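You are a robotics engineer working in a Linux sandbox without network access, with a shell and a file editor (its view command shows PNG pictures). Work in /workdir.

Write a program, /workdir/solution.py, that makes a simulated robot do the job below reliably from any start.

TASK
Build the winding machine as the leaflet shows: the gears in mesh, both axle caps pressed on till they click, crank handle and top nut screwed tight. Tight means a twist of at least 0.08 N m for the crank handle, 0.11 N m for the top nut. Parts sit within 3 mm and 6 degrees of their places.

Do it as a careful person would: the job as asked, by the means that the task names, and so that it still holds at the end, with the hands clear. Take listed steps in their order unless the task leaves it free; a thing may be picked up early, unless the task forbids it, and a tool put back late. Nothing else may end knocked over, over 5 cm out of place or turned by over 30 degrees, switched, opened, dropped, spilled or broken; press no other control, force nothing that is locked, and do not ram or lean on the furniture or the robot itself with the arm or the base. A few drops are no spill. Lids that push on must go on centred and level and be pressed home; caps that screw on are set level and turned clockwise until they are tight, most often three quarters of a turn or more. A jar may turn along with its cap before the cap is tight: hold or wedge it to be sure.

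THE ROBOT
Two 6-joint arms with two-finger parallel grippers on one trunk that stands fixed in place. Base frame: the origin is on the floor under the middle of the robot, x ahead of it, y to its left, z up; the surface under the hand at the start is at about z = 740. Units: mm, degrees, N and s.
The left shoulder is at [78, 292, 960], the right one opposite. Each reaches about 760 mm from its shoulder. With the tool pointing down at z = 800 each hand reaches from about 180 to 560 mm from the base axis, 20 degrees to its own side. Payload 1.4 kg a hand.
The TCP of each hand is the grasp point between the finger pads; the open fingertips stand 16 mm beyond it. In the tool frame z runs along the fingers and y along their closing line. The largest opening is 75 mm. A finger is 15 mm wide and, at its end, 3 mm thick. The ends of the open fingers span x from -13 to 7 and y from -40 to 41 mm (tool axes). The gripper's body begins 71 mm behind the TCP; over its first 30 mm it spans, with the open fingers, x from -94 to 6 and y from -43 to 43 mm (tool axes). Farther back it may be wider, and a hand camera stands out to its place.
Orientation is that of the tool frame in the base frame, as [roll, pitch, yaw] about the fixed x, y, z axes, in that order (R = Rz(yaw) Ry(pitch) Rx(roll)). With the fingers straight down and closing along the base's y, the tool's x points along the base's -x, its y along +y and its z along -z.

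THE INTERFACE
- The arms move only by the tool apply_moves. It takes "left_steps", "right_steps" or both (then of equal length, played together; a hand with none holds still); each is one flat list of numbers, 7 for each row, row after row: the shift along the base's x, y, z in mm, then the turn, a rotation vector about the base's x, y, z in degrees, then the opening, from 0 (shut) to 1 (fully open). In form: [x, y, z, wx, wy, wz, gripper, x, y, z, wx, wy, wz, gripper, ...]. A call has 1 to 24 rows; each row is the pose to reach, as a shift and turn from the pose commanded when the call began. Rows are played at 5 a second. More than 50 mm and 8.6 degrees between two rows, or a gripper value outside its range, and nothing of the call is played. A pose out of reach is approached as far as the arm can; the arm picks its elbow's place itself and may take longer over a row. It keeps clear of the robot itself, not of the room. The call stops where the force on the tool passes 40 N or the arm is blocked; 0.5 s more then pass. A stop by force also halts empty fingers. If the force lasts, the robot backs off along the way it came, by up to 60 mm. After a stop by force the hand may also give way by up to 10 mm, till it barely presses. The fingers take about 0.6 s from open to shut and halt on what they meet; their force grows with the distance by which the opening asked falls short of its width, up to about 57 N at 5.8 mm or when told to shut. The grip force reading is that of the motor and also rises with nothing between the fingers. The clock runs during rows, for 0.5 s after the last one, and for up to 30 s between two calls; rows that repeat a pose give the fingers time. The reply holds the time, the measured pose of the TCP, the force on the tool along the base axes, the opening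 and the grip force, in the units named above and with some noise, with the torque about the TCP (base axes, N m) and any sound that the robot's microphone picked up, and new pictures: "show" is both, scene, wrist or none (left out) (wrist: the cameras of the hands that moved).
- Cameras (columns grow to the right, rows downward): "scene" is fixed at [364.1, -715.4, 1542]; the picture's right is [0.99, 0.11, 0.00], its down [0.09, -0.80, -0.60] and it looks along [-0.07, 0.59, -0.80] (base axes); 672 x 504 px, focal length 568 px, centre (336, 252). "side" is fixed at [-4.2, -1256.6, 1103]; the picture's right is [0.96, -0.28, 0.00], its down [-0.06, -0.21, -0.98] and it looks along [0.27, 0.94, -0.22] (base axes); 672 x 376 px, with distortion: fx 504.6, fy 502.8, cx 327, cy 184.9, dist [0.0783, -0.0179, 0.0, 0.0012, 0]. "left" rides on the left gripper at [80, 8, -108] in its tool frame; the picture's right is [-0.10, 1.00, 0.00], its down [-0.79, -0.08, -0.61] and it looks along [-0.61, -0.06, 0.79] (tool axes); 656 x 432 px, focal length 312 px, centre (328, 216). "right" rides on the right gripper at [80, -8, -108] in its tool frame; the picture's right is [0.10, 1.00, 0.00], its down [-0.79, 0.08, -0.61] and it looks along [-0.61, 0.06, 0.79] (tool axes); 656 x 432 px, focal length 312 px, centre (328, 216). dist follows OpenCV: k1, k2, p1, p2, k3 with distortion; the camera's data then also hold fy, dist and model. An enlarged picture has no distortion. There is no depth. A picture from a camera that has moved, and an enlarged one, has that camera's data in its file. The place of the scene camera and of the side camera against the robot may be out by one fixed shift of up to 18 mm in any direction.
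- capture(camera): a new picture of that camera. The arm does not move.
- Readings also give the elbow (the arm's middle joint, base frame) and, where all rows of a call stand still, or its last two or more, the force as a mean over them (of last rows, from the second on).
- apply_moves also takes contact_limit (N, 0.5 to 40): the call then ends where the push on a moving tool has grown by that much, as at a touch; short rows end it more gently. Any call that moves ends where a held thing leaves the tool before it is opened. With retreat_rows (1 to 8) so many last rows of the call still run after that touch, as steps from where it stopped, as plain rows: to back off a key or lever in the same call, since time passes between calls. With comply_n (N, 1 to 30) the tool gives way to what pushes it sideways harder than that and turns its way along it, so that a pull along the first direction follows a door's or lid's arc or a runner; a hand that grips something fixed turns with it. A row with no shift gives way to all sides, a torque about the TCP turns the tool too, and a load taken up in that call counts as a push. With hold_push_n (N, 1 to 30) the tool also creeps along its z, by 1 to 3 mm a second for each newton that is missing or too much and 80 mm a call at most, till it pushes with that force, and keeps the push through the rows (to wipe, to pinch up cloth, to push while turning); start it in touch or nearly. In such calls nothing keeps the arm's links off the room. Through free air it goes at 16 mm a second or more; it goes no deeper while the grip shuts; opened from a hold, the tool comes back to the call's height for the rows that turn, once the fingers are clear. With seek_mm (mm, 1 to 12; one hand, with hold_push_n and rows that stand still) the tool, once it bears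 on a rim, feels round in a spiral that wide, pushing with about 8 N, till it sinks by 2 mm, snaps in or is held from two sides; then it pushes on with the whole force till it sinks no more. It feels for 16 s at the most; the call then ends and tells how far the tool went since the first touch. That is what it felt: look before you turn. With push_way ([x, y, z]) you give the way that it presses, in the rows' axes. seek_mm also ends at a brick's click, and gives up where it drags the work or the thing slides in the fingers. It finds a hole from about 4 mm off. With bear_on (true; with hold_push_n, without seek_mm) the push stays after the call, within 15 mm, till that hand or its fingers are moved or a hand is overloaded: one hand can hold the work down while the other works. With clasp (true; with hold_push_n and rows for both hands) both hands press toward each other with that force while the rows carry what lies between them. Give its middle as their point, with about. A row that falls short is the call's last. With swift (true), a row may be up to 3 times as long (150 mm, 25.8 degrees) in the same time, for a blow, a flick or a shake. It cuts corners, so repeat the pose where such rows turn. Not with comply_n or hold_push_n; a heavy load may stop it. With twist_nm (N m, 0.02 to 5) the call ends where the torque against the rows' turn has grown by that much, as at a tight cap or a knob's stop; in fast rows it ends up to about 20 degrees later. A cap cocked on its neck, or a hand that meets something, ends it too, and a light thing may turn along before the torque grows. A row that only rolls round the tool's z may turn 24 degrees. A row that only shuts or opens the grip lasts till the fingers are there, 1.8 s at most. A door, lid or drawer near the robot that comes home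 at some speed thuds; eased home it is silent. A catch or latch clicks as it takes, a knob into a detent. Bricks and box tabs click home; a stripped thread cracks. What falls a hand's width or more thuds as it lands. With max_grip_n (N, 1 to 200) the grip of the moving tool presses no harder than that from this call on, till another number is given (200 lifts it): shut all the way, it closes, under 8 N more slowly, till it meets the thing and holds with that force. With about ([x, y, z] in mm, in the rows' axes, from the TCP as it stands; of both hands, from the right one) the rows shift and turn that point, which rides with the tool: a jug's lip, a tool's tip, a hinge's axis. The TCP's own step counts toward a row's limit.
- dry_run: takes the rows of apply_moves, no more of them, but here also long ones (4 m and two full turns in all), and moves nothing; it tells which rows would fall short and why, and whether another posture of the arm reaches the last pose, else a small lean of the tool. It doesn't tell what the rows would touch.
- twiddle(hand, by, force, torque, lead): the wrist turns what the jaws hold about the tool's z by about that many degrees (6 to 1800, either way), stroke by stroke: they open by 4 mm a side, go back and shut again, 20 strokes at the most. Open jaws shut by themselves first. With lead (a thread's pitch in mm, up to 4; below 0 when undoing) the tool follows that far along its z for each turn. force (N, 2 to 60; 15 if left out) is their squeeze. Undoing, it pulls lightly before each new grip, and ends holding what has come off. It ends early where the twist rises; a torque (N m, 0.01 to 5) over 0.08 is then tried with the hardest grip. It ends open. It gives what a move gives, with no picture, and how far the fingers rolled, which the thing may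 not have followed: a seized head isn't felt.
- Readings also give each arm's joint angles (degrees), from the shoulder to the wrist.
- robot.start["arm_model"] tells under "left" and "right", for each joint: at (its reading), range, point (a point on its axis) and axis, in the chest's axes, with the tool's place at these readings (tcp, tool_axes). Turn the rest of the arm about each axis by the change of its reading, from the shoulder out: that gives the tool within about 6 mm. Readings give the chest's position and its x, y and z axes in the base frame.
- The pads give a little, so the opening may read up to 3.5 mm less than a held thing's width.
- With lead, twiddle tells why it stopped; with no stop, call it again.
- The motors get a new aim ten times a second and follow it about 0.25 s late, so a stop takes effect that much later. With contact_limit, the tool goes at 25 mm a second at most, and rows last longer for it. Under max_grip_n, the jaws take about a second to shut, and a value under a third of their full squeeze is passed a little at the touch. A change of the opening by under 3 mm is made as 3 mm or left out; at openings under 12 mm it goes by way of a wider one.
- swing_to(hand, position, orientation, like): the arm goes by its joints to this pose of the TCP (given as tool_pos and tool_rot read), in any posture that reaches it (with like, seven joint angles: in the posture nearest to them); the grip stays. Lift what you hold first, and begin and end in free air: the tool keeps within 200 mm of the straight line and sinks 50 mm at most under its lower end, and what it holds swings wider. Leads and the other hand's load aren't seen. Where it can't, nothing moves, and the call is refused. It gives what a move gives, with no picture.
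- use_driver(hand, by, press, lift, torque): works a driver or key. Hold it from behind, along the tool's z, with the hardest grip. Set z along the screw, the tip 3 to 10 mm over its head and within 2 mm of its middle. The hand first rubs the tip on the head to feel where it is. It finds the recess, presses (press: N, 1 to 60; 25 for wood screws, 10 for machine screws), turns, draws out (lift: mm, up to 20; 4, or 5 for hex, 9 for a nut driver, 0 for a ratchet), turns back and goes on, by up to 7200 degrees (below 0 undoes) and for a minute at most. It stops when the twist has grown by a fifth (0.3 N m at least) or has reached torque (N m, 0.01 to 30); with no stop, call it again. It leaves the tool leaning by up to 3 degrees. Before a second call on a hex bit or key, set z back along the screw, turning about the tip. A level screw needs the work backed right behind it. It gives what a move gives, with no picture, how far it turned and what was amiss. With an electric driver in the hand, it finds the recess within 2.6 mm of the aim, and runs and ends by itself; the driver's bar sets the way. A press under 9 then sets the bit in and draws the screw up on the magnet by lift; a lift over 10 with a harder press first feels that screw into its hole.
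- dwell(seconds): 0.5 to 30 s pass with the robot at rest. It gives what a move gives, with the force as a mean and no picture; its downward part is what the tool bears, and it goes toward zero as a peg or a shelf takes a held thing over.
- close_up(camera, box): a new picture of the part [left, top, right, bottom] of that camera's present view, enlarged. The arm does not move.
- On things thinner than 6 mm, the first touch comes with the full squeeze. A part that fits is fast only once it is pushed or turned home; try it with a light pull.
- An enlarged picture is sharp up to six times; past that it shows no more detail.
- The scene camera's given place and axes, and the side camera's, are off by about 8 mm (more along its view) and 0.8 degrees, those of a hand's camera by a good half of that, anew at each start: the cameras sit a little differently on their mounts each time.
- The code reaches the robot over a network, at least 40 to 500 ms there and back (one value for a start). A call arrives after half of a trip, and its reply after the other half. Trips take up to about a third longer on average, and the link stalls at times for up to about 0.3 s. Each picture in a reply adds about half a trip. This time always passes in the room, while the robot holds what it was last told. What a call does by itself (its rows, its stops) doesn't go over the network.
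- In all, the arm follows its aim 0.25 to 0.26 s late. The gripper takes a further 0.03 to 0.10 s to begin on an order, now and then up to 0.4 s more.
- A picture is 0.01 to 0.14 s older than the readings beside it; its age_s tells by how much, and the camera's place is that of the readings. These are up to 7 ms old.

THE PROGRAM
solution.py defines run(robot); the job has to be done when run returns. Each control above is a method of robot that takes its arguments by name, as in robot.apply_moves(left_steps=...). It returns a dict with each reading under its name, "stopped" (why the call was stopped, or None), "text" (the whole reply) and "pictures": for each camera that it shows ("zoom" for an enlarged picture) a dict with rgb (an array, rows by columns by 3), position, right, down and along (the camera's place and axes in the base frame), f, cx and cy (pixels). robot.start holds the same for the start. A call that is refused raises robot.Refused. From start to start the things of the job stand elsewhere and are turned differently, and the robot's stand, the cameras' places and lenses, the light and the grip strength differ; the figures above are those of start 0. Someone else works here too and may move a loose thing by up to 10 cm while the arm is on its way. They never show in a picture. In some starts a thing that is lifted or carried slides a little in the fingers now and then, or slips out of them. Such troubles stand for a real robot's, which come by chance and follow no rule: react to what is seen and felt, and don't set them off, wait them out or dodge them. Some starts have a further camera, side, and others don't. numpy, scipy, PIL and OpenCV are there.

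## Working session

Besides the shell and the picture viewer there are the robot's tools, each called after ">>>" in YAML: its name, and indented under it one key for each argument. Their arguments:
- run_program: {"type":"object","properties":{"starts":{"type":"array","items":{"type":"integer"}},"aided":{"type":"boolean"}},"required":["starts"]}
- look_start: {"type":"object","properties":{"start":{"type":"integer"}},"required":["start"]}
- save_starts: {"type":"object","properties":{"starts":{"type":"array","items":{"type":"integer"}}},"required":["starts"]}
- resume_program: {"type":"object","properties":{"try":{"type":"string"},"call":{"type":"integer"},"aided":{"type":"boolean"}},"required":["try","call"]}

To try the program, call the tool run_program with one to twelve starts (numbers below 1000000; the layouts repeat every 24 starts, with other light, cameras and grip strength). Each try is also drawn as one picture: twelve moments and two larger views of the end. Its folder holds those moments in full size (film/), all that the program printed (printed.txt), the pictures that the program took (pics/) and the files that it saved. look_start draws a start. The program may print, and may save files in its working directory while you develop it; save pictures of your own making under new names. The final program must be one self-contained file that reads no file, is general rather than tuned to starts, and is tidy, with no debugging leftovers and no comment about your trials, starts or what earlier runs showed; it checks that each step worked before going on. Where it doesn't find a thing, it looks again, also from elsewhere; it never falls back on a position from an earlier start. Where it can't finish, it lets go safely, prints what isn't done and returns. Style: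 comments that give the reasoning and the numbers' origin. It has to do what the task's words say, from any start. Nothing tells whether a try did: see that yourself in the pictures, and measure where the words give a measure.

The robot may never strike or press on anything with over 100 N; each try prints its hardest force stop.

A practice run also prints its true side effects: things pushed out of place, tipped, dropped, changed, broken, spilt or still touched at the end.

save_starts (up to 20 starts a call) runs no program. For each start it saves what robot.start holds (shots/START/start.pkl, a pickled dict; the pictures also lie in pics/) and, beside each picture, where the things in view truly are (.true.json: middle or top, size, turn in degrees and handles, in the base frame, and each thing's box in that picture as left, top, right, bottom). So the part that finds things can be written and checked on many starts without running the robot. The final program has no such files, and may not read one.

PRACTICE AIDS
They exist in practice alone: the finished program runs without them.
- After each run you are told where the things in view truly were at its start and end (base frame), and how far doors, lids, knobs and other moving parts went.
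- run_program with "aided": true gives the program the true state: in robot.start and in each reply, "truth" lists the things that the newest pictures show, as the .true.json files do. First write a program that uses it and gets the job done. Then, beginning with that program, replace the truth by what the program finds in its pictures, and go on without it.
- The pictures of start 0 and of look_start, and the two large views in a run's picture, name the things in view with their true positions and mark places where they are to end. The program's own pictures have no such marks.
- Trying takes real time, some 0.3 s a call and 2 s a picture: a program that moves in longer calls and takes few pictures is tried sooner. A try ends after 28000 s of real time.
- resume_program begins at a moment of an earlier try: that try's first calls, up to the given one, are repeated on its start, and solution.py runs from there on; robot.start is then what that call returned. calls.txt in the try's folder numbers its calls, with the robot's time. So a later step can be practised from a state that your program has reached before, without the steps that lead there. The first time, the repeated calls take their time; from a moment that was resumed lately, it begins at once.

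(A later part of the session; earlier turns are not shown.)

```bash
cd /workdir; cat src/h_hands.py
```

```text
from g_sight import *

# ---------------------------------------------------------------- going, taking, fitting and letting go

SLID = spread((2.5, 1, 2.5), (3, 7, 4))  # how far a part may have slid in the fingers, in the tool's axes
SHOVED = spread((6, 6, 0.01), (0.01, 0.01, 3))  # how far the base may have been shifted unnoticed
NUDGED = spread((6, 6, 2), (5, 5, 10))  # the same for a loose part
OVER_FINGERS = np.array([0, -0.28, 0.96])  # a camera's line of sight that passes well over the fingertips


class Lost(Trouble):
    """A thing is not where it was last seen."""

    def __init__(self, thing):
        super().__init__(f"the {thing.name} is not where it was")
        self.thing = thing


class Hands(Sight):
    def other(self, arm):
        return self.arms["left" if arm.hand == "right" else "right"]

    def go(self, arm, T):
        if not arm.synced:
            arm.sync()
        arm.watching = None
        # Fast moves stray by up to 15 mm, so a tighter way is taken slowly.
        for margin, pace in ((22, 45), (9, 12)):
            way = find_way(self.scene(), arm, self.other(arm), arm.joints_for(T), margin)
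            if way:
                for q in way:
                    arm.travel(q, pace)
                return
        raise Trouble(f"there is no clear way for the {arm.hand} arm")

    def park(self, arm):
        rest = tool([270, 400 * SIDE[arm.hand], 970])
        if np.linalg.norm(arm.pose[:3, 3] - rest[:3, 3]) > 40:
            self.go(arm, rest)

    def view(self, arm, point, distance, yaw=None, lean=10, past=(), across=None, coming=()):
        """Goes where the camera has the point well over the fingertips, near this yaw and lean if it can.
        It looks past these things and across this direction, and keeps off the other arm's coming poses."""
        yaws, leans = (a.ravel() for a in np.meshgrid(YAWS[::2], np.arange(-10, 81, 15)))
        Ts = np.array([tool([0, 0, 0], *angles) for angles in zip(yaws, leans)])
        C = Ts @ arm.mount
        rays = C[:, :3, :3] @ OVER_FINGERS
        Ts[:, :3, 3] = point - C[:, :3, 3] - rays * distance
        yaw = heading(arm.pose[:3, 1]) - 90 if yaw is None else yaw
        scene = self.scene()
        extra = (wrap(yaws - yaw) / 25) ** 2 + ((leans - lean) / 12) ** 2 + np.maximum(40 - scene.headroom(Ts, 75), 0)
        other = self.other(arm)
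        for busy in [other.q] + [other.solve(T) for T in coming]:
            extra += [0 if apart(arm, q, other, busy) > 35 else np.inf for q in arm.solve(Ts)]
        for thing in past:
            back = inv(thing.pose)
            extra += 30 * thing.shape.hides(apply(back, point - rays * distance), apply(back, point))
        if across is not None:
            extra += 30 * (rays @ unit(across)) ** 4
        best = Options(scene, arm, Ts, 75, (-15, 10), extra).best()[1]
        try:
            if best is not None:
                self.go(arm, best)
        except Trouble:
            return False
        return best is not None

    def watch(self, arm, point, target):
        """Has the other hand's camera join in each check, from another side: one camera tells depth poorly."""
        other = self.other(arm)
        past = [t for t in self.things.values() if t.known and t not in (arm.held, target, self.base)]
        hand = Thing(None, "hand", Fingers())
        hand.local, hand.shape.gap = pose(point + 20 * UP - arm.held.pose[:3, 3]) @ arm.pose, arm.gap
        across, coming = point - arm.camera.pose[:3, 3], [hand.local, raised(hand.local, -35)]
        if self.view(other, point, 300, -70 * SIDE[other.hand], 25, past + [hand], across, coming):
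            other.watching = target

    def see(self, arm, thing, moved, points=None):
        if not self.look(arm, thing, moved, points):
            raise Lost(thing)

    def base_around(self, near):
        """The base's axles and the edges around this point of it."""
        corners = apply(self.base.pose, BASE.corners)
        close = (np.linalg.norm((corners - near)[:, :2], axis=1) < 80) & (corners[:, 2] < near[2] + 30)
        return corners[close & (corners[:, 2] > TABLE + 10)]

    def see_base(self, arm, near):
        if not self.look(arm, self.base, SHOVED, self.base_around(near)):
            self.see(arm, self.base, SHOVED)

    # -- taking and letting go

    def take(self, arm, part, G, width):
        """Takes the part with this grasp, looking at it anew on the way down."""
        planned = part.pose @ G
        self.park(self.other(arm))
        arm.grip(opening(G, width) + 12)
        self.go(arm, approach(planned, 35))
        self.see(arm, part, NUDGED)
        if not part.shape.period:
            G = spin(twist(inv(part.pose) @ planned @ inv(G))) @ G
        if np.abs(gap6(part.pose @ G, planned, PAD) * [1, 1, 1, 1, 1, 0.4]).max() > 6:
            return False
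        arm.line(approach(part.pose @ G, 18), about=PAD)
        arm.grip(opening(G, width))
        self.see(arm, part, NUDGED)
        arm.line(arm.dipped(part.pose @ G, -3, PAD), pace=7, about=PAD)
        self.see(arm, part, NUDGED)
        arm.trim(part.pose @ G, PAD, 0.7)
        arm.dip(gap6(arm.pose, part.pose @ G, PAD)[2], PAD)
        self.clasp(arm, part, width)
        arm.rise(self.engaged(part) + 8, 5)
        self.lift(arm, 25)
        self.see(arm, part, SLID)
        return True

    def lift(self, arm, mm):
        """Raises the hand; one that is low by the robot's platform first comes out from under it."""
        P = apply(arm.pose, hand_corners(arm.gap))
        if arm.held:
            P = np.vstack([P, apply(arm.held.pose, arm.held.shape.corners)])
        out = EDGE + 8 - P[P[:, 2] < PLATFORM[0, 2], 0].min(initial=np.inf)
        if out > 0 and arm.pose[2, 3] < TABLE + 50:
            arm.line(pose([out, 0, 4]) @ arm.pose, 5, free=False)
        arm.rise(mm, 10)

    def engaged(self, part):
        """How deep the part's foot is on an axle or in a socket."""
        P, foot = self.scene(part).points, part.pose[:3, 3]
        near = np.linalg.norm((P - foot)[:, :2], axis=1) < (20 if part.shape is GUIDE else 4.5)
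        return P[near, 2].max(initial=foot[2]) - foot[2]

    def clasp(self, arm, part, width, newtons=45.0):
        before = arm.gap
        arm.grip(0, newtons)
        # The pads give by up to 3.5 mm.
        gap = arm.gap
        if not -4.5 < gap - width < 3:
            arm.grip(before)
            raise Trouble(f"the fingers closed to {gap:.0f} mm on the {part.name}")
        # Closing pads bring a part to their middle and lay its axis flat between them.
        local = inv(arm.pose) @ part.pose
        part.hand_to(arm, spread((0.7, 0.5, 0.6), (1.5, 2, 1.5)))
        pinch, flat = apply(local, part.shape.mid), np.zeros(3)
        if abs(local[1, 2]) < 0.8:
            pinch = pinch + local[:3, 2] * ((PAD - pinch) @ local[:3, 2])
            flat = rvec(tip_onto(local[:3, 2], local[:3, 2] * [1, 0, 1]))
        part.local, arm.held = nudge(local, np.r_[0, -pinch[1], 0, flat], pinch), part

    def let_go(self, arm, parent):
        part = arm.held
        arm.grip(arm.gap + OPEN + 2)
        part.hand_to(parent, spread(0.6, 1.5))
        arm.held = None
        arm.loosen(0.25 ** 2)

    # -- fitting

    def fitted(self, arm, seat, period=0, near=None, guided=False):
        """The tool's pose that has the held part on the seat, turned as little as its fit allows. A part
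        pivots easily between the pads, so once an axle guides it the hand need not lean after it."""
        local, now = arm.held.local, inv(seat) @ (arm.pose if near is None else near)
        if guided:
            upright = tip_onto(local[:3, 2] * [1, 0, 1], now[2, :3] * [1, 0, 1])
            local = nudge(local, np.r_[0, 0, 0, rvec(upright)], PAD)
        yaw = twist(now @ local)
        return seat @ spin(period * round(yaw / period) if period else yaw) @ inv(local)

    def offset(self, part, seat):
        """The part's foot in the seat's frame."""
        return (inv(seat) @ part.pose)[:3, 3]

    def check(self, arm, seat, touched=True):
        """Looks at the held part and at the base; contact may have bent the arm and rocked the base."""
        if touched:
            arm.loosen(0.2 ** 2)
            arm.held.loosen(spread(0.2, (0.5, 1.5, 0.7)))
            self.base.loosen(spread((0.25, 0.25, 0.01), (0.01, 0.01, 0.15)))
        part, other, seen = arm.held, self.other(arm), False
        shown = self.look(arm, part, SLID)
        around = self.base_around(apply(seat, [0, 0, self.offset(part, seat)[2]]))
        if other.watching:
            # That camera has not moved, so its pictures hold the base still and show what the work does.
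            pic = self.zoom(other, np.vstack([apply(part.pose, part.shape.corners), around]))
            seen = self.measure(other, pic, self.base) or self.look(other, self.base, SHOVED)
            if other.watching is not self.base:
                other.watching.loosen(spread(0.05, (0.2, 0.2, 0.3 + 1.5 * touched)))
                self.measure(other, pic, other.watching)
            watched = self.measure(other, pic, part, SLID / 2 if shown else SLID)
            shown, seen = shown or watched, seen and watched
        if not shown:
            raise Lost(part)
        # One camera has to see both, since the two arms may differ by more than a fit allows.
        pic = self.zoom(arm, around, 8)
        if not (self.measure(arm, pic, self.base, None if seen else SHOVED) or seen):
            self.see(arm, self.base, SHOVED)
        if other.watching not in (None, self.base):
            self.measure(arm, pic, other.watching)

    def sunk(self, part, seat, height):
        """Whether the part's foot has gone into the opening at this height over the seat."""
        x, y, z = self.offset(part, seat())
        if z < height - 1.6 and np.hypot(x, y) > 4:
            raise Trouble(f"the {part.name} has gone down beside its place")
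        return z < height - 1.6

    def enter(self, arm, seat, height, depth, period=0, near=None, guided=False):
        """Takes the held part's foot straight down through a roomy opening at this height over the seat.
        seat is a function, since each picture betters what is known of it."""
        part = arm.held
        for rise in (12, 4):
            arm.line(raised(self.fitted(arm, seat(), period, near), height + rise), rise, part.local[:3, 3])
            self.check(arm, seat(), False)
        level = raised(self.fitted(arm, seat(), period, near), self.offset(part, seat())[2])
        arm.trim(level, part.local[:3, 3], 0.4, rolling=period > 0)
        self.lower(arm, seat, height - depth, period, 2.5, False)
        if not self.sunk(part, seat, height):
            self.ease(arm, seat, height, period, guided)
            self.lower(arm, seat, min(height - depth, self.offset(part, seat())[2]), period, 2.5, False)

    def ease(self, arm, seat, height, period=0, guided=False, seek=False):
        """The same for a tight opening, from 2.5 mm over it: aims with the wrist and dips by the shoulder.
        A guided part that stays on the rim is rubbed in. With seek, the robot's own control feels for the
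        opening after every second miss; it presses too hard for a long part or a work that can turn."""
        part = arm.held

        def over():
            return self.offset(part, seat())[2] - height

        def goal():
            return raised(self.fitted(arm, seat(), period, guided=guided), height)

        for attempt in range(4):
            if self.sunk(part, seat, height):
                return
            if attempt or not 0.7 < over() < 4.5:
                touched = guided or over() < 1
                arm.line(arm.dipped(goal(), -2.5, part.local[:3, 3]), 2.5, part.local[:3, 3], free=not touched)
                self.check(arm, seat(), touched)
            arm.trim(goal(), part.local[:3, 3], 0.22, rolling=period > 0)
            arm.dip(over() + 3.5, part.local[:3, 3])
            self.check(arm, seat())
            if guided and not self.sunk(part, seat, height):
                arm.rub(part.local[:3, 3], 1.5, 1.5 * (period > 0))
                self.check(arm, seat())
            elif seek and attempt % 2 and not self.sunk(part, seat, height):
                arm.press(8, seek_mm=3)
                arm.sync()
                self.check(arm, seat())
        if not self.sunk(part, seat, height):
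            raise Trouble(f"the {part.name} does not go on")

    def lower(self, arm, seat, height, period=0, pace=6.0, guided=True):
        """Slides the held part down and tells how high over the seat it then is."""
        arm.line(raised(self.fitted(arm, seat(), period, guided=guided), height), pace, PAD, free=False)
        self.check(arm, seat())
        return self.offset(arm.held, seat())[2]

    def leave(self, arm, seat, rise):
        """Lets the part slide the rest of its way, and tells how high over its seat it stays."""
        part, other = arm.held, self.other(arm)
        where = inv(seat()) @ part.pose
        self.let_go(arm, self.base)
        arm.rise(rise)
        height = self.height(other if other.watching else arm, part, seat, heading(where[:3, 0]), where[2, 3])
        self.park(other)
        return height

    def pick(self, arm, part, places, cov):
        """Puts the part at the one of these places on the base where it shows best; gives that picture and score."""
        pic = self.zoom(arm, np.vstack([apply(T, part.shape.corners[::3]) for T in places]))
        tries = []
        for T in places:
            part.put(inv(self.base.pose) @ T, cov, self.base)
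            tries.append((self.match(arm, pic, part).score, part.local))
        score, part.local = max(tries, key=lambda t: t[0])
        return pic, score

    def height(self, arm, part, seat, yaw, up_to):
        """Finds a part that rests on its axle somewhere between its seat and this height."""
        self.see_base(arm, seat()[:3, 3])
        places = [raised(seat(), z) @ spin(yaw) for z in np.arange(0, max(up_to, 0) + 3, 4)]
        # The handle's seat gives way, since the gear turns.
        side = 2.5 if part.shape is HANDLE else 0.3
        if not self.measure(arm, self.pick(arm, part, places, spread((side, side, 1.5), (1, 1, 4)))[0], part):
            raise Lost(part)
        return self.offset(part, seat())[2]
```

```bash
cd /workdir; cat src/j_carry.py src/k_job.py
```

```text
from i_find import *

# ---------------------------------------------------------------- getting a part into the right grasp

LEANS = (0, 10, -10, 20, -15, 30, -20, 40, 25, 35, -30, -40, 45, 50, -50)
ABOVE_ALL = TABLE + 175  # the finished machine stands 158 mm high


class Seat:
    """Where a part goes, and what the hand needs there: room at these rises over it, and at the turns in
    window (steps of YAWS). turned(yaw) is the cost of seating the part at that yaw. A seat on a gear turns
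    with that carrier."""

    def __init__(self, place, rises, turned=np.zeros_like, window=(0,), carrier=None):
        self.place, self.rises, self.turned, self.window, self.carrier = place, rises, turned, window, carrier

    def __call__(self):
        return self.place()


@functools.cache
def hand_skin(gap):
    """Points on the hand's surface: 2 mm apart near the fingertips, 10 mm farther back."""
    fine = np.mgrid[-45:9:2, -gap / 2 - 11:gap / 2 + 11:1.5, -20:17:2].reshape(3, -1).T
    coarse = np.mgrid[-100:110:10, -60:61:10, -200:-19:10].reshape(3, -1).T
    return np.vstack([P[(hand_distance(P, gap) < 0.3) & (hand_distance(P, gap) > -depth)]
                      for P, depth in ((fine, 1.2), (coarse, 10))])


def backed(T, mm):
    return T @ pose([0, 0, -mm])


def levelled(shape, T):
    """A round part's own yaw is free: it is chosen so that one of YAWS closes the fingers level."""
    return T if shape.period or angle(T[:3, 2], UP) < 3 else T @ spin(heading(T[2, :3]))


class Carry(Search):
    wary = False  # set once a step has gone wrong

    def plan(self, part, seat, where):
        """Cost, arm, grasp and width for taking the part from this pose so that the same grasp can seat it."""
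        scene, best, limit = self.scene(part), None, np.inf
        turns = seat.turned(wrap(YAWS[None] - YAWS[:, None]))
        for lean in LEANS:
            for rank, grip in enumerate(GRIPS[part.shape]):
                for arm in self.arms.values():
                    take = grasp_options(scene, arm, part.shape, where, grip, lean, TAKING)
                    put = grasp_options(scene, arm, part.shape, seat(), grip, lean, seat.rises)
                    fixed = turns + (lean / 22) ** 2 + 2 * rank
                    limit, n = cheapest(
                        fixed + take.rough[:, None] + 1.5 * put.bound(seat.window),
                        lambda n: fixed.flat[n] + take.cost(n // 36) + 1.5 * put.worst(n % 36, seat.window), limit)
                    if n is not None:
                        best = arm, inv(where) @ take.Ts[n // 36], grip[1]
        return limit, best

    def pickups(self, arm, part, where, grips, skews=(0,)):
        """Those of these (grasps, width) with which the arm can lift the part from there: cost, grasp, width.
        Fingers that close at a skew turn a lying part until it is square to them."""
        scene, found = self.scene(part), []
        for (G, width), skew in itertools.product(grips, skews):
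            Ts, gap = where @ G @ pose(PAD), opening(G[0] @ pose(R=rot([skew, 0, 0])), width)
            Ts[:, :3, :3] = rot([0, 0, skew]) @ Ts[:, :3, :3]
            Ts = scene.lifted(Ts[(Ts[:, 2, 2] < -0.3) & (askew(Ts) < 3)] @ pose(-PAD), gap, 3.5)
            options = Options(scene, arm, Ts, gap, TAKING, 2 * askew(Ts) + 8 * (1 + Ts[:, 2, 2]) + (skew / 15) ** 2)
            found += [(options.cost(i), inv(where) @ Ts[i], width) for i in np.argsort(options.rough)[:40]]
        return sorted((f for f in found if np.isfinite(f[0])), key=lambda f: f[0])

    def any_grasp(self, part):
        """The easiest way to pick the part up in order to put it elsewhere: arm, grasp and width."""
        shape, tilt, found = part.shape, angle(part.pose[:3, 2], UP), []
        for arm in self.arms.values():
            pickups = functools.partial(self.pickups, arm, part, part.pose)
            if tilt < 45:
                ways = pickups([(G[fits], grip[1]) for grip in GRIPS[shape] for lean in LEANS
                                for G, fits in [grasps(shape, grip, lean)] if fits.any()])
            else:
                ways = pickups(side_grips(shape), (0, 20, -20, 35, -35) if tilt < 135 else (0,))
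                ways += pickups([lengthwise(shape)] * (shape in (HANDLE, CORE, CAP, NUT)))
            found += [(cost, arm, G, width) for cost, G, width in ways]
        return min(found, key=lambda f: f[0], default=(0,))[1:]

    def relay(self, part, seat, where):
        """Cost, arm, grasp and width for taking the part so that the other hand can take it over and seat it."""
        best, limit = None, np.inf
        for arm in self.arms.values():
            ways, tried = self.pickups(arm, part, where, side_grips(part.shape)), []
            offers = ways and list(self.receptions(self.other(arm), part, seat))
            for cost, G, width in ways:
                # Grasps that differ only by a turn about a round part's axis pass it on alike.
                kind = G[2].round(1).tolist() + [round(heading(G[:3, 1])) % 180] * bool(part.shape.period)
                if offers and cost < limit and kind not in tried:
                    tried.append(kind)
                    cost += self.meeting(arm, inv(G), width - 2.5, offers)[0]
                    if cost < limit:
                        limit, best = cost, (arm, G, width)
        return limit, best

    def receptions(self, arm, part, seat):
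        """The grasps with which this arm could seat the part, with their costs and widths."""
        scene, turns = self.scene(part), seat.turned(wrap(YAWS[None] - YAWS[:, None]))
        for rank, grip in enumerate(GRIPS[part.shape]):
            for lean in LEANS[:10]:
                put = grasp_options(scene, arm, part.shape, seat(), grip, lean, seat.rises)
                costs = (turns + [put.worst(j, seat.window) for j in range(36)]).min(1) + (lean / 22) ** 2 + 2 * rank
                for G, fits, cost in zip(*grasps(part.shape, grip, lean), costs):
                    if fits and np.isfinite(cost):
                        yield cost, G, grip[1]

    def midair(self, arm):
        """Tool poses of all kinds in the free space between the two arms."""
        Ts = np.tile(np.eye(4), (20000, 1, 1))
        Ts[:, :3, :3] = Rotation.random(len(Ts), random_state=0).as_matrix()
        Ts[:, :3, 3] = np.random.default_rng(0).uniform([300, -120, ABOVE_ALL + 10], [460, 120, ABOVE_ALL + 130], (len(Ts), 3))
        return Ts[(leeway(arm.solve(Ts)) > 12) & (Ts[:, 1, 2] * SIDE[arm.hand] < 0.1)]

    def meeting(self, giver, local, gap, offers):
        """Cost, the giver's pose, and the other hand's grasp and width for passing on a part held like this."""
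        taker, scene = self.other(giver), self.scene()
        skin, ranked = apply(inv(local), hand_skin(round(gap) + 2)), []
        for cost, G, width in offers:
            P = apply(inv(G), skin)
            room = min(hand_distance(P, width).min(), hand_distance(P + [0, 0, 15], width + OPEN).min())
            if room > 0.5:
                ranked.append((cost + (max(6 - room, 0) / 1.2) ** 2, G, width))
        Ts, best, limit = self.midair(giver), None, np.inf
        gives = Options(scene, giver, Ts, 75, (-30,))
        for cost, G, width in sorted(ranked, key=lambda r: r[0])[:24]:
            near, far = (Options(scene, taker, backed(Ts @ local @ G, mm), 75, (-30,)) for mm in (0, 100))

            def total(i):
                # Of the skeletons, the forearms and wrists must keep apart; the hands were tested above.
                a, b = (skeleton(arm.hand, arm.solve(T)) for arm, T in ((giver, Ts[i]), (taker, near.Ts[i])))
                room = min(np.linalg.norm(p[:8, None] - q, axis=2).min() for p, q in ((a, b), (b, a)))
                return cost + gives.cost(i) + near.cost(i) + far.cost(i) if room > 125 else np.inf

            limit, i = cheapest(cost + gives.rough + near.rough + far.rough, total, limit)
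            if i is not None:
                best = Ts[i], G, width
        return limit, best

    def hand_over(self, giver, T, G, width):
        part, taker = giver.held, self.other(giver)
        self.go(giver, T)
        self.see(giver, part, SLID)
        taker.grip(width + OPEN + 6)
        self.go(taker, backed(part.pose @ G, 100))
        for mm in (40, 16, 0, 0):
            if mm or np.linalg.norm(gap6(part.pose @ G, taker.pose, PAD)[:3]) > 1.2:
                taker.line(backed(part.pose @ G, mm), 5 + mm / 3, PAD)
                self.see(taker, part, SLID)
        self.clasp(taker, part, width)
        giver.grip(giver.gap + OPEN + 6)
        giver.held = None
        giver.line(backed(giver.pose, 25), 8, free=False)
        taker.line(backed(taker.pose, 70), 20)
        self.see(taker, part, SLID)
        self.park(giver)

    def resting(self, arm):
        """Tool poses that put the held part on a free, level spot toward the middle, the best first;
        upright if it can stand and the grasp allows."""
        part, scene, gap = arm.held, self.scene(), min(arm.gap + OPEN, 75)
        spots = np.mgrid[-160:121:20, -440:441:20, 0:1].reshape(3, -1).T + self.base.pose[:3, 3]
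        ring = np.array([rot([0, 0, a])[:, 0] for a in range(0, 360, 30)])
        ground = scene.ground(spots[:, None] + ring * (part.shape.radius + 8))
        spots[:, 2] = ground[:, 0]
        room = np.linalg.norm(spots[:, None, :2] - scene.points[::4, :2], axis=2).min(1) - part.shape.radius
        reach = np.hypot(spots[:, 0] - 60, np.abs(spots[:, 1]) + 300)
        costs = (np.maximum(reach - 420, 0) / 50) ** 2 + (np.maximum(60 - room, 0) / 15) ** 2
        costs += (np.maximum(330 - spots[:, 0], 0) / 30) ** 2
        costs[(np.ptp(ground, axis=1) > 0) | (ground[:, 0] > TABLE + 10) | (room < 15)] = np.inf
        chosen, axis, level = [], part.local[:3, 2], tool([0, 0, 0])[:3, :3]
        for i in np.argsort(costs)[:300]:
            if len(chosen) < 16 and np.linalg.norm(spots[chosen] - spots[i], axis=1).min(initial=99) > 45:
                chosen.append(i)
        across = unit(UP - axis * axis[2])
        # A handle that is held by its top is put on its tip, at a slant, and topples from there.
        downs = [-axis] * (part.shape is not HANDLE) + [across] * (part.shape in HOLDS)
        for down in downs + [axis] * (part.shape is not HANDLE) + [unit(across - axis * k) for k in (0.6, 1, 2)]:
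            R = tip_onto(level @ down, -UP) @ level
            P = apply(pose(R=R) @ part.local, part.shape.corners)
            rest = pose(-np.r_[P.mean(0)[:2], P[:, 2].min()], R)
            Ts = np.array([pose(spots[i]) @ spin(yaw) @ rest for i in chosen for yaw in YAWS[::3]])
            Ts = scene.lifted(Ts, gap, 8)
            options = Options(scene, arm, Ts, gap, (0, 40), np.repeat(costs[chosen], 12))
            found = sorted((options.cost(i), i) for i in np.argsort(options.rough)[:40])
            if np.isfinite(found[0][0]):
                return [Ts[i] for cost, i in found if np.isfinite(cost)]
        raise Trouble(f"there is no free spot for the {part.name}")

    def set_down(self, arm, seat):
        """Puts the held part down where it will be easiest to take it on to its seat."""
        part, costs, spots = arm.held, [], self.resting(arm)
        for T in spots[:24]:
            where = levelled(part.shape, T @ part.local)
            upright = angle(where[:3, 2], UP) < 45
            costs.append((self.plan if upright else self.relay)(part, seat, where)[0])
            if min(costs) < 10 + len(costs):
                break
        T = spots[np.argmin(costs)]
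        print('spots', np.round(costs, 1), T[:3, 3])
        self.go(arm, raised(T, 40))
        self.see(arm, part, SLID)
        T = min(self.resting(arm), key=lambda S: np.linalg.norm(gap6(S, T)))
        self.go(arm, raised(T, 25))
        arm.line(arm.dipped(T, -5, PAD), about=PAD)
        arm.dip(gap6(arm.pose, T, PAD)[2] + 1.5, PAD)
        self.let_go(arm, None)
        arm.rise(60)

    def obtain(self, part, seat):
        """Gets the part into a grasp that can seat it. One that lies or stands on its head is passed from
        hand to hand; one that no single grasp serves is first moved to an easier spot."""
        for _ in range(6):
            if part.parent is None:
                self.find(part)
                part.local = levelled(part.shape, part.local)
            direct = self.plan(part, seat, part.pose)[1]
            relay = not direct and angle(part.pose[:3, 2], UP) > 45 and self.relay(part, seat, part.pose)[1]
            plan = direct or relay or self.any_grasp(part)
            if not plan:
                raise Trouble(f"no hand can take the {part.name}")
            arm = plan[0]
            if not self.take(arm, part, *plan[1:]):
                continue
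            if direct:
                return arm
            meeting = relay and self.meeting(arm, part.local, arm.gap, self.receptions(self.other(arm), part, seat))[1]
            if meeting:
                self.hand_over(arm, *meeting)
                return self.other(arm)
            self.set_down(arm, seat)
        raise Trouble(f"no grasp suits the {part.name}")

    def bring(self, arm, seat, height):
        """Takes the held part to this height over its seat, checking from above that the base is still there."""
        for _ in range(3):
            Ts = np.array([seat() @ spin(yaw) @ inv(arm.held.local) for yaw in YAWS])
            T = Options(self.scene(), arm, Ts, arm.gap + OPEN, seat.rises).best(seat.window, seat.turned(wrap(YAWS)))[1]
            if T is None:
                break
            heights = [z for z in np.arange(height, ABOVE_ALL - seat()[2, 3], 10) if leeway(arm.solve(raised(T, z))) > 8]
            self.go(arm, raised(T, max(heights, default=height)))
            self.see(arm, arm.held, SLID)
            # A camera that leans far sees little of the base, and mistakes distance for a sideways shift.
            if seat.carrier or self.wary or arm.held.shape is GUIDE or angle(T[:3, 2], -UP) > 28:
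                self.watch(arm, apply(seat(), [0, 0, height - 20]), seat.carrier or self.base)
            eye = self.other(arm) if self.other(arm).watching else arm
            if self.look(eye, self.base, SHOVED):
                if heights:
                    self.go(arm, raised(self.fitted(arm, seat(), 0, T), height))
                return T
            self.find_slab(self.other(arm), self.base, *self.base.pose[:2, 3])
            self.park(self.other(arm))
        raise Trouble(f"the {arm.held.name} can't be brought to its place in this grasp")
from j_carry import *

# ---------------------------------------------------------------- the leaflet's steps

TEETH = {SPINDLE: 12, IDLER: 16, LARGE: 36}
WASHER = DECK + 2  # the gears rest on washers
HOME = 2.0  # a part seen no higher than this over its seat is home; the task allows 3 mm
TURNED = spread((2, 2, 1), 0.2)  # how far a stroke may shift what it turns


def quarters(yaw):
    return np.where(yaw % 90, np.inf, 0)


class Steps(Carry):
< truncated lines 274-291 >
...300)
            return sum((np.maximum(excess, 0) / 15) ** 2 for excess in (145 - stack, reach - 440, 320 - P[..., 0]))

        return Seat(place, (0, 20, 50), awkward if shape is LARGE else np.zeros_like, (-1, 0, 1))

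    # -- parts that slide on; the heights are those of the openings over each seat

    def put_spindle(self, arm, seat):
        there = self.bring(arm, seat, 145)
        self.enter(arm, seat, 127.5, 6.5, near=there)
        self.ease(arm, seat, 118, guided=True)
        self.lower(arm, seat, 4)
        self.leave(arm, seat, 85)

    def put_gear(self, arm, seat):
        part, pitch = arm.held, 360 / TEETH[arm.held.shape]
        mate = self.things["idler gear" if part.shape is LARGE else "spindle gear"]
        self.bring(arm, seat, 52)
        self.check(arm, seat(), False)
        self.enter(arm, seat, 31.5, 6.5, pitch)
        self.ease(arm, seat, 22, guided=True)
        for miss in (0, 0.3, -0.3):
            def turned():
                return seat() @ spin(miss * pitch)

            self.lower(arm, turned, 13, pitch, pace=3)
            self.look(arm, mate, spread(0.1, (0.3, 0.3, 4)))
            arm.trim(raised(self.fitted(arm, turned(), pitch, guided=True), 12), part.local[:3, 3], 0.3, rolling=True)
            if self.lower(arm, turned, 0, pitch, pace=3) < 6:
                break
        self.leave(arm, seat, 40)

    def put_plate(self, arm, seat):
        self.bring(arm, seat, 105)
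        self.check(arm, seat(), False)
        self.enter(arm, seat, 27.4, 7, 90)
        self.lower(arm, seat, 5, 90, pace=4)
        self.leave(arm, seat, 85)

    def show_underside(self, arm):
        """Brings both hands where the other one's camera faces the held part's foot, 225 mm away."""
        part, other, scene = arm.held, self.other(arm), self.scene()
        ray, eye = other.mount[:3, :3] @ OVER_FINGERS, other.mount[:3, 3]
        facing = pose(R=tip_onto(ray, UP)) @ pose(-eye - 225 * ray)
        views = np.array([spin(side) @ pose(R=rot([tilt, 0, 0])) @ spin(roll) @ facing
                          for tilt in (10, 25) for side in YAWS[::6] for roll in YAWS[::3]])
        Ts = pose([0, 50 * SIDE[arm.hand], 30]) @ self.midair(arm)[:500]
        shows = Options(scene, arm, Ts, 75, (-30,), 3 * (1 + Ts[:, 2, 2]))
        looks = Options(scene, other, ((Ts @ part.local)[:, None] @ views).reshape(-1, 4, 4), 75, (-30,))

        def cost(n):
            i = n // len(views)
            room = apart(arm, arm.solve(Ts[i]), other, other.solve(looks.Ts[n]))
            return shows.cost(i) + looks.cost(n) if room > 5 else np.inf

        n = cheapest(np.repeat(shows.rough, len(views)) + looks.rough, cost)[1]
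        if n is None:
            raise Trouble(f"the underside of the {part.name} can't be shown in this grasp")
        self.go(arm, Ts[n // len(views)])
        self.see(arm, part, SLID)
        self.go(other, looks.Ts[n])

    def read_recess(self, arm):
        """The core is round outside; how its square recess is turned shows only from below."""
        part, other = arm.held, self.other(arm)
        self.show_underside(arm)
        pic, local, tries = self.zoom(other, apply(part.pose, CORE.corners), 15), part.local, []
        for yaw in range(0, 90, 10):
            part.put(local @ spin(yaw), spread(0.5, 4), arm)
            tries.append((self.match(other, pic, part).score, part.local))
        print('recess', np.round([t[0] for t in tries], 2))
        score, part.local = max(tries, key=lambda t: t[0])
        if score < min(t[0] for t in tries) + 0.05 or not self.measure(other, pic, part):
            raise Trouble("the core's recess is not to be seen")
        self.park(other)

    def put_core(self, arm, seat):
        self.read_recess(arm)
        self.bring(arm, Seat(seat, seat.rises, quarters, carrier=seat.carrier), 88)
        self.check(arm, seat(), False)
        self.enter(arm, seat, 71.2, 12, 90)
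        # Behind the recess the axle's tip, and then its shoulder, has to find the bore.
        for height in (50, 40):
            if self.lower(arm, seat, height, 90, 3, False) > height + 4:
                arm.rub(arm.held.local[:3, 3], 1.5, 0)
        self.enter(arm, seat, 11.4, 6, 90, guided=True)
        self.lower(arm, seat, 0, 90, pace=3)
        self.leave(arm, seat, 45)

    def put_guide(self, arm, seat):
        self.bring(arm, seat, 35)
        self.check(arm, seat(), False)
        self.enter(arm, seat, 15, 7, 180)
        # Where the hand reaches across the spindle, it lets the guide slide the rest of the way.
        if self.scene().distance(self.fitted(arm, seat(), 180), arm.gap + OPEN) > 3:
            self.lower(arm, seat, -1, 180, pace=3)
        self.leave(arm, seat, 50)

    # -- caps

    def hover(self, arm, seat, height):
        arm.line(raised(self.fitted(arm, seat()), height), about=PAD)
        self.check(arm, seat(), False)

    def snap(self, arm, point):
        """Presses ever harder, short of the robot's 40 N stop, until a click is heard."""
        q = arm.q
        with contextlib.suppress(Stopped):
            for newtons in (10, 18, 24, 31):
                if not arm.clicked:
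                    arm.push(q, point, newtons)
                    print('push', newtons, arm.reply[arm.hand + '_force'], arm.clicked)
        arm.sync(q)

    def put_cap(self, arm, seat):
        part = arm.held
        arm.clicked = self.other(arm).clicked = False
        self.bring(arm, seat, 35)
        self.hover(arm, seat, 18)
        self.ease(arm, seat, 8.5, seek=True)
        arm.dip(self.offset(part, seat())[2] + 1, part.local[:3, 3])
        arm.grip(0)
        # A leaning hand would need its weak wrist for the push.
        if not arm.clicked and angle(arm.pose[:3, 2], -UP) < 28:
            self.snap(arm, part.local[:3, 3])
        self.leave(arm, seat, 35)

    def press_cap(self, part, seat):
        """A cap that has not clicked in the fingers is pressed home with their shut tips."""
        tip, scene, found = np.array([1.0, 0, 15]), self.scene(part), []
        Ts = np.array([tool(apply(part.pose, [0, 0, 13.6]), yaw, lean) @ pose(-tip) for yaw in YAWS for lean in (0, 12, 24)])
        for arm in self.arms.values():
            found.append((*Options(scene, arm, Ts, 0, (-3, 35), np.tile([0, 1, 3], 36)).best(), arm))
        _, T, arm = min(found, key=lambda f: f[0])
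        if T is None:
            raise Trouble(f"no hand has room to press the {part.name}")
        T = inv(part.pose) @ T
        self.park(self.other(arm))
        self.go(arm, raised(part.pose @ T, 35))
        self.see_base(arm, part.mid)
        arm.grip(0)
        arm.line(arm.dipped(part.pose @ T, -4, tip), 7, tip)
        arm.trim(part.pose @ T, tip, 0.7)
        arm.dip(gap6(arm.pose, part.pose @ T, tip)[2] + 1.5, tip)
        self.snap(arm, tip)
        arm.rise(35)
        arm.grip(45)
        self.height(arm, part, seat, 0, 8)

    def fasten_cap(self, part, seat):
        if not any(arm.clicked for arm in self.arms.values()):
            self.press_cap(part, seat)
        if any(arm.clicked for arm in self.arms.values()) and self.offset(part, seat())[2] < HOME:
            self.fast.add(part)

    # -- threads

    def lifts(self, arm):
        """A light pull: tells whether the held part comes up with it. A free hand rises by over half of the
        7 mm asked, a caught one by up to a third; in between, a second pull decides."""
        low = arm.pose[2, 3]
        for caught, free in ((1.8, 5), (6, 6)):
            arm.line(raised(arm.pose, 7), 3, free=False)
            print('rose', arm.pose[2, 3] - low)
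            if arm.pose[2, 3] - low > free:
                return True
            if arm.pose[2, 3] - low < caught:
                break
        arm.line(raised(arm.pose, low - arm.pose[2, 3]), 3, free=False)
        return False

    def start_thread(self, arm, seat, height):
        """Sets the held part on its thread and turns it until a light pull no longer lifts it."""
        part = arm.held
        for _ in range(4):
            self.hover(arm, seat, height + 9)
            self.ease(arm, seat, height)
            start = raised(self.fitted(arm, seat()), self.offset(part, seat())[2] - 3)
            arm.turn(seat(), inv(seat()) @ start, 0, -40, free=False, relax=False)
            if not self.lifts(arm):
                self.check(arm, seat())
                self.leave(arm, seat, 35)
                return
            arm.rise(10)
            arm.turn(seat(), inv(seat()) @ arm.pose, 0, 40)
        raise Trouble(f"the {part.name} does not take its thread")

    def put_nut(self, arm, seat):
        self.bring(arm, seat, 40)
        self.start_thread(arm, seat, 10.5)

    def see_gear(self, gear):
        """The gears may have turned since they were put on."""
        past = [self.things[name] for name in ("yarn plate", "winding core")] * (gear.shape is LARGE)
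        for arm in sorted(self.arms.values(), key=lambda a: -gear.mid[1] * SIDE[a.hand]):
            self.park(self.other(arm))
            if self.view(arm, gear.mid, 260, -30 * SIDE[arm.hand], 0, past):
                self.see(arm, self.base, SHOVED)
                gear.loosen(spread(0, (0, 0, gear.shape.period / 3)))
                pic = self.zoom(arm, apply(gear.pose, gear.shape.corners))
                if self.measure(arm, pic, gear) and (gear.shape is not LARGE or self.find_insert(arm, pic, gear)):
                    return
        raise Trouble(f"the turn of the {gear.name} is not to be seen")

    def put_handle(self, arm, seat):
        self.bring(arm, seat, 40)
        self.start_thread(arm, seat, 8)

    def surround(self, part):
        """Puts an open hand at the start of the best clockwise stroke that has room; gives arm, grasp and degrees."""
        part.local = pose(part.local[:3, 3])
        scene, grip, best = self.scene(part), GRIPS[part.shape][0], (0,)
        for lean in (0, 15, -15, 25, 35, -30):
            for arm in self.arms.values():
                options = grasp_options(scene, arm, part.shape, part.pose, grip, lean, (-6, 5, 35))
                for i, n in ((i, n) for i in range(36) for n in range(4, 17, 2)):
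                    worth = n * (1 - abs(lean) / 70)
                    if worth > best[0]:
                        worth /= 1 + options.worst(i, range(-n, 1)) / 12
                    if worth > best[0]:
                        best = worth, arm, inv(part.pose) @ options.Ts[i], 10 * n
        if not best[0]:
            raise Trouble(f"no hand has room to turn the {part.name}")
        _, arm, G, span = best
        print('stroke', arm.hand, span, angle(G[:3, 2], -UP))
        self.park(self.other(arm))
        arm.grip(grip[1] + OPEN + 6)
        self.go(arm, raised(part.pose @ G, 35))
        self.see_base(arm, part.mid)
        self.see(arm, part, 9 * TURNED)
        arm.line(raised(part.pose @ G, 12), about=PAD)
        self.see(arm, part, TURNED)
        arm.line(part.pose @ G, 5, PAD)
        return arm, G, span

    def tighten_nut(self, part, seat):
        """The nut runs 6.5 turns of 1 mm. Once it is home the pads slip on it, and squeezing with 35 N they
        slip at about 0.27 N m, over twice what is asked. So it is tight when further strokes don't lower it."""
        arm, G, span = self.surround(part)
        heights, back = [], int(np.ceil(400 / span))
        while self.turned[part] < 12 * 360:
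            part.loosen(spread((0, 0, 0.8), 0))
            self.base.loosen(spread((0.5, 0.5, 0), (0, 0, 0.3)))
            self.see(arm, part, TURNED)
            heights.append(self.offset(part, seat())[2])
            print('turned', self.turned[part], f'{heights[-1]:.2f}', arm.reply[arm.hand + '_wrist_torque'])
            if (self.turned[part] > 7.5 * 360 and heights[-1] < HOME and len(heights) > back
                    and heights[-1 - back] - heights[-1] < 0.5):
                self.fast.add(part)
                break
            axis = pose(part.pose[:3, 3], self.base.pose[:3, :3])
            arm.grip(0, 35)
            # The robot may stop the stroke where the pads slip.
            with contextlib.suppress(Stopped):
                arm.turn(axis, G, 0, -span, free=False)
            self.turned[part] += span
            arm.grip(arm.gap + OPEN + 2)
            arm.turn(axis, G, twist(inv(axis) @ arm.pose @ inv(G)), 0)
        arm.rise(35)

    def wind(self, arm, part, G, span):
        """One stroke on the handle; tells whether it was a whole one. The gear turns freely, so all the twist
        on the handle comes back as a sideways pull on the hand, with the crank as its lever. The wrist's bend
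        shows that twist, less the 0.03 N m or more that its friction takes. The handle is tight at a shown
        0.1 N m, after 50 degrees at over 0.06 N m (the pads slip), when the hand is dragged by 20 mm (2.7 N),
        or when the base slides, which takes over 3 N."""
        axle, axis = self.on_base(LARGE_X, DECK), pose(part.pose[:3, 3], self.base.pose[:3, :3])
        before, end, torque, loaded, halted = axle()[:3, 3], 0, 0.0, 0, False
        arm.grip(0, 40)
        while end < span and not halted:
            step = min(20 if torque < 0.035 else 10, span - end)
            try:
                arm.turn(axis, G, -end, -end - step, free=False, relax=False)
            except Stopped:
                halted = True
            end, self.turned[part] = end + step, self.turned[part] + step
            pads = apply(arm.pose, PAD)
            torque = np.cross(arm.pull(axis @ spin(-end) @ G, PAD), pads - axle()[:3, 3])[2] / 1000
            loaded = loaded + step if torque > 0.06 else 0
            if torque > 0.045:
                self.look(arm, self.base, SHOVED, self.base_around(pads))
            drag, slid = (pads - axis[:3, 3]) * [1, 1, 0], np.linalg.norm(axle()[:3, 3] - before)
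            print('wind', self.turned[part], f'{torque:.3f} {np.linalg.norm(drag):.1f} {slid:.1f}', arm.reply[arm.hand + '_wrist_torque'][2])
            if torque > 0.1 or loaded >= 50 or slid > 7 or np.linalg.norm(drag) > 20:
                halted = True
                if self.turned[part] > 2.5 * 360 and torque > 0.045:
                    self.fast.add(part)
        arm.send([arm.command(arm.q)])
        arm.grip(arm.gap + OPEN + 2)
        part.local = inv(self.base.pose) @ pose(drag) @ axis
        return not halted

    def tighten_handle(self, part, seat):
        """The handle runs about four turns. Where it has taken the gear along, the stroke is planned anew."""
        while part not in self.fast and self.turned[part] < 9 * 360:
            arm, G, span = self.surround(part)
            planned = part.mid
            while self.turned[part] < 9 * 360:
                part.loosen(spread(1, 0))
                self.see(arm, part, TURNED)
                if not self.wind(arm, part, G, span) or np.linalg.norm((part.mid - planned)[:2]) > 5:
                    break
                arm.turn(part.pose, G, -span, 0)
            arm.rise(45)
```

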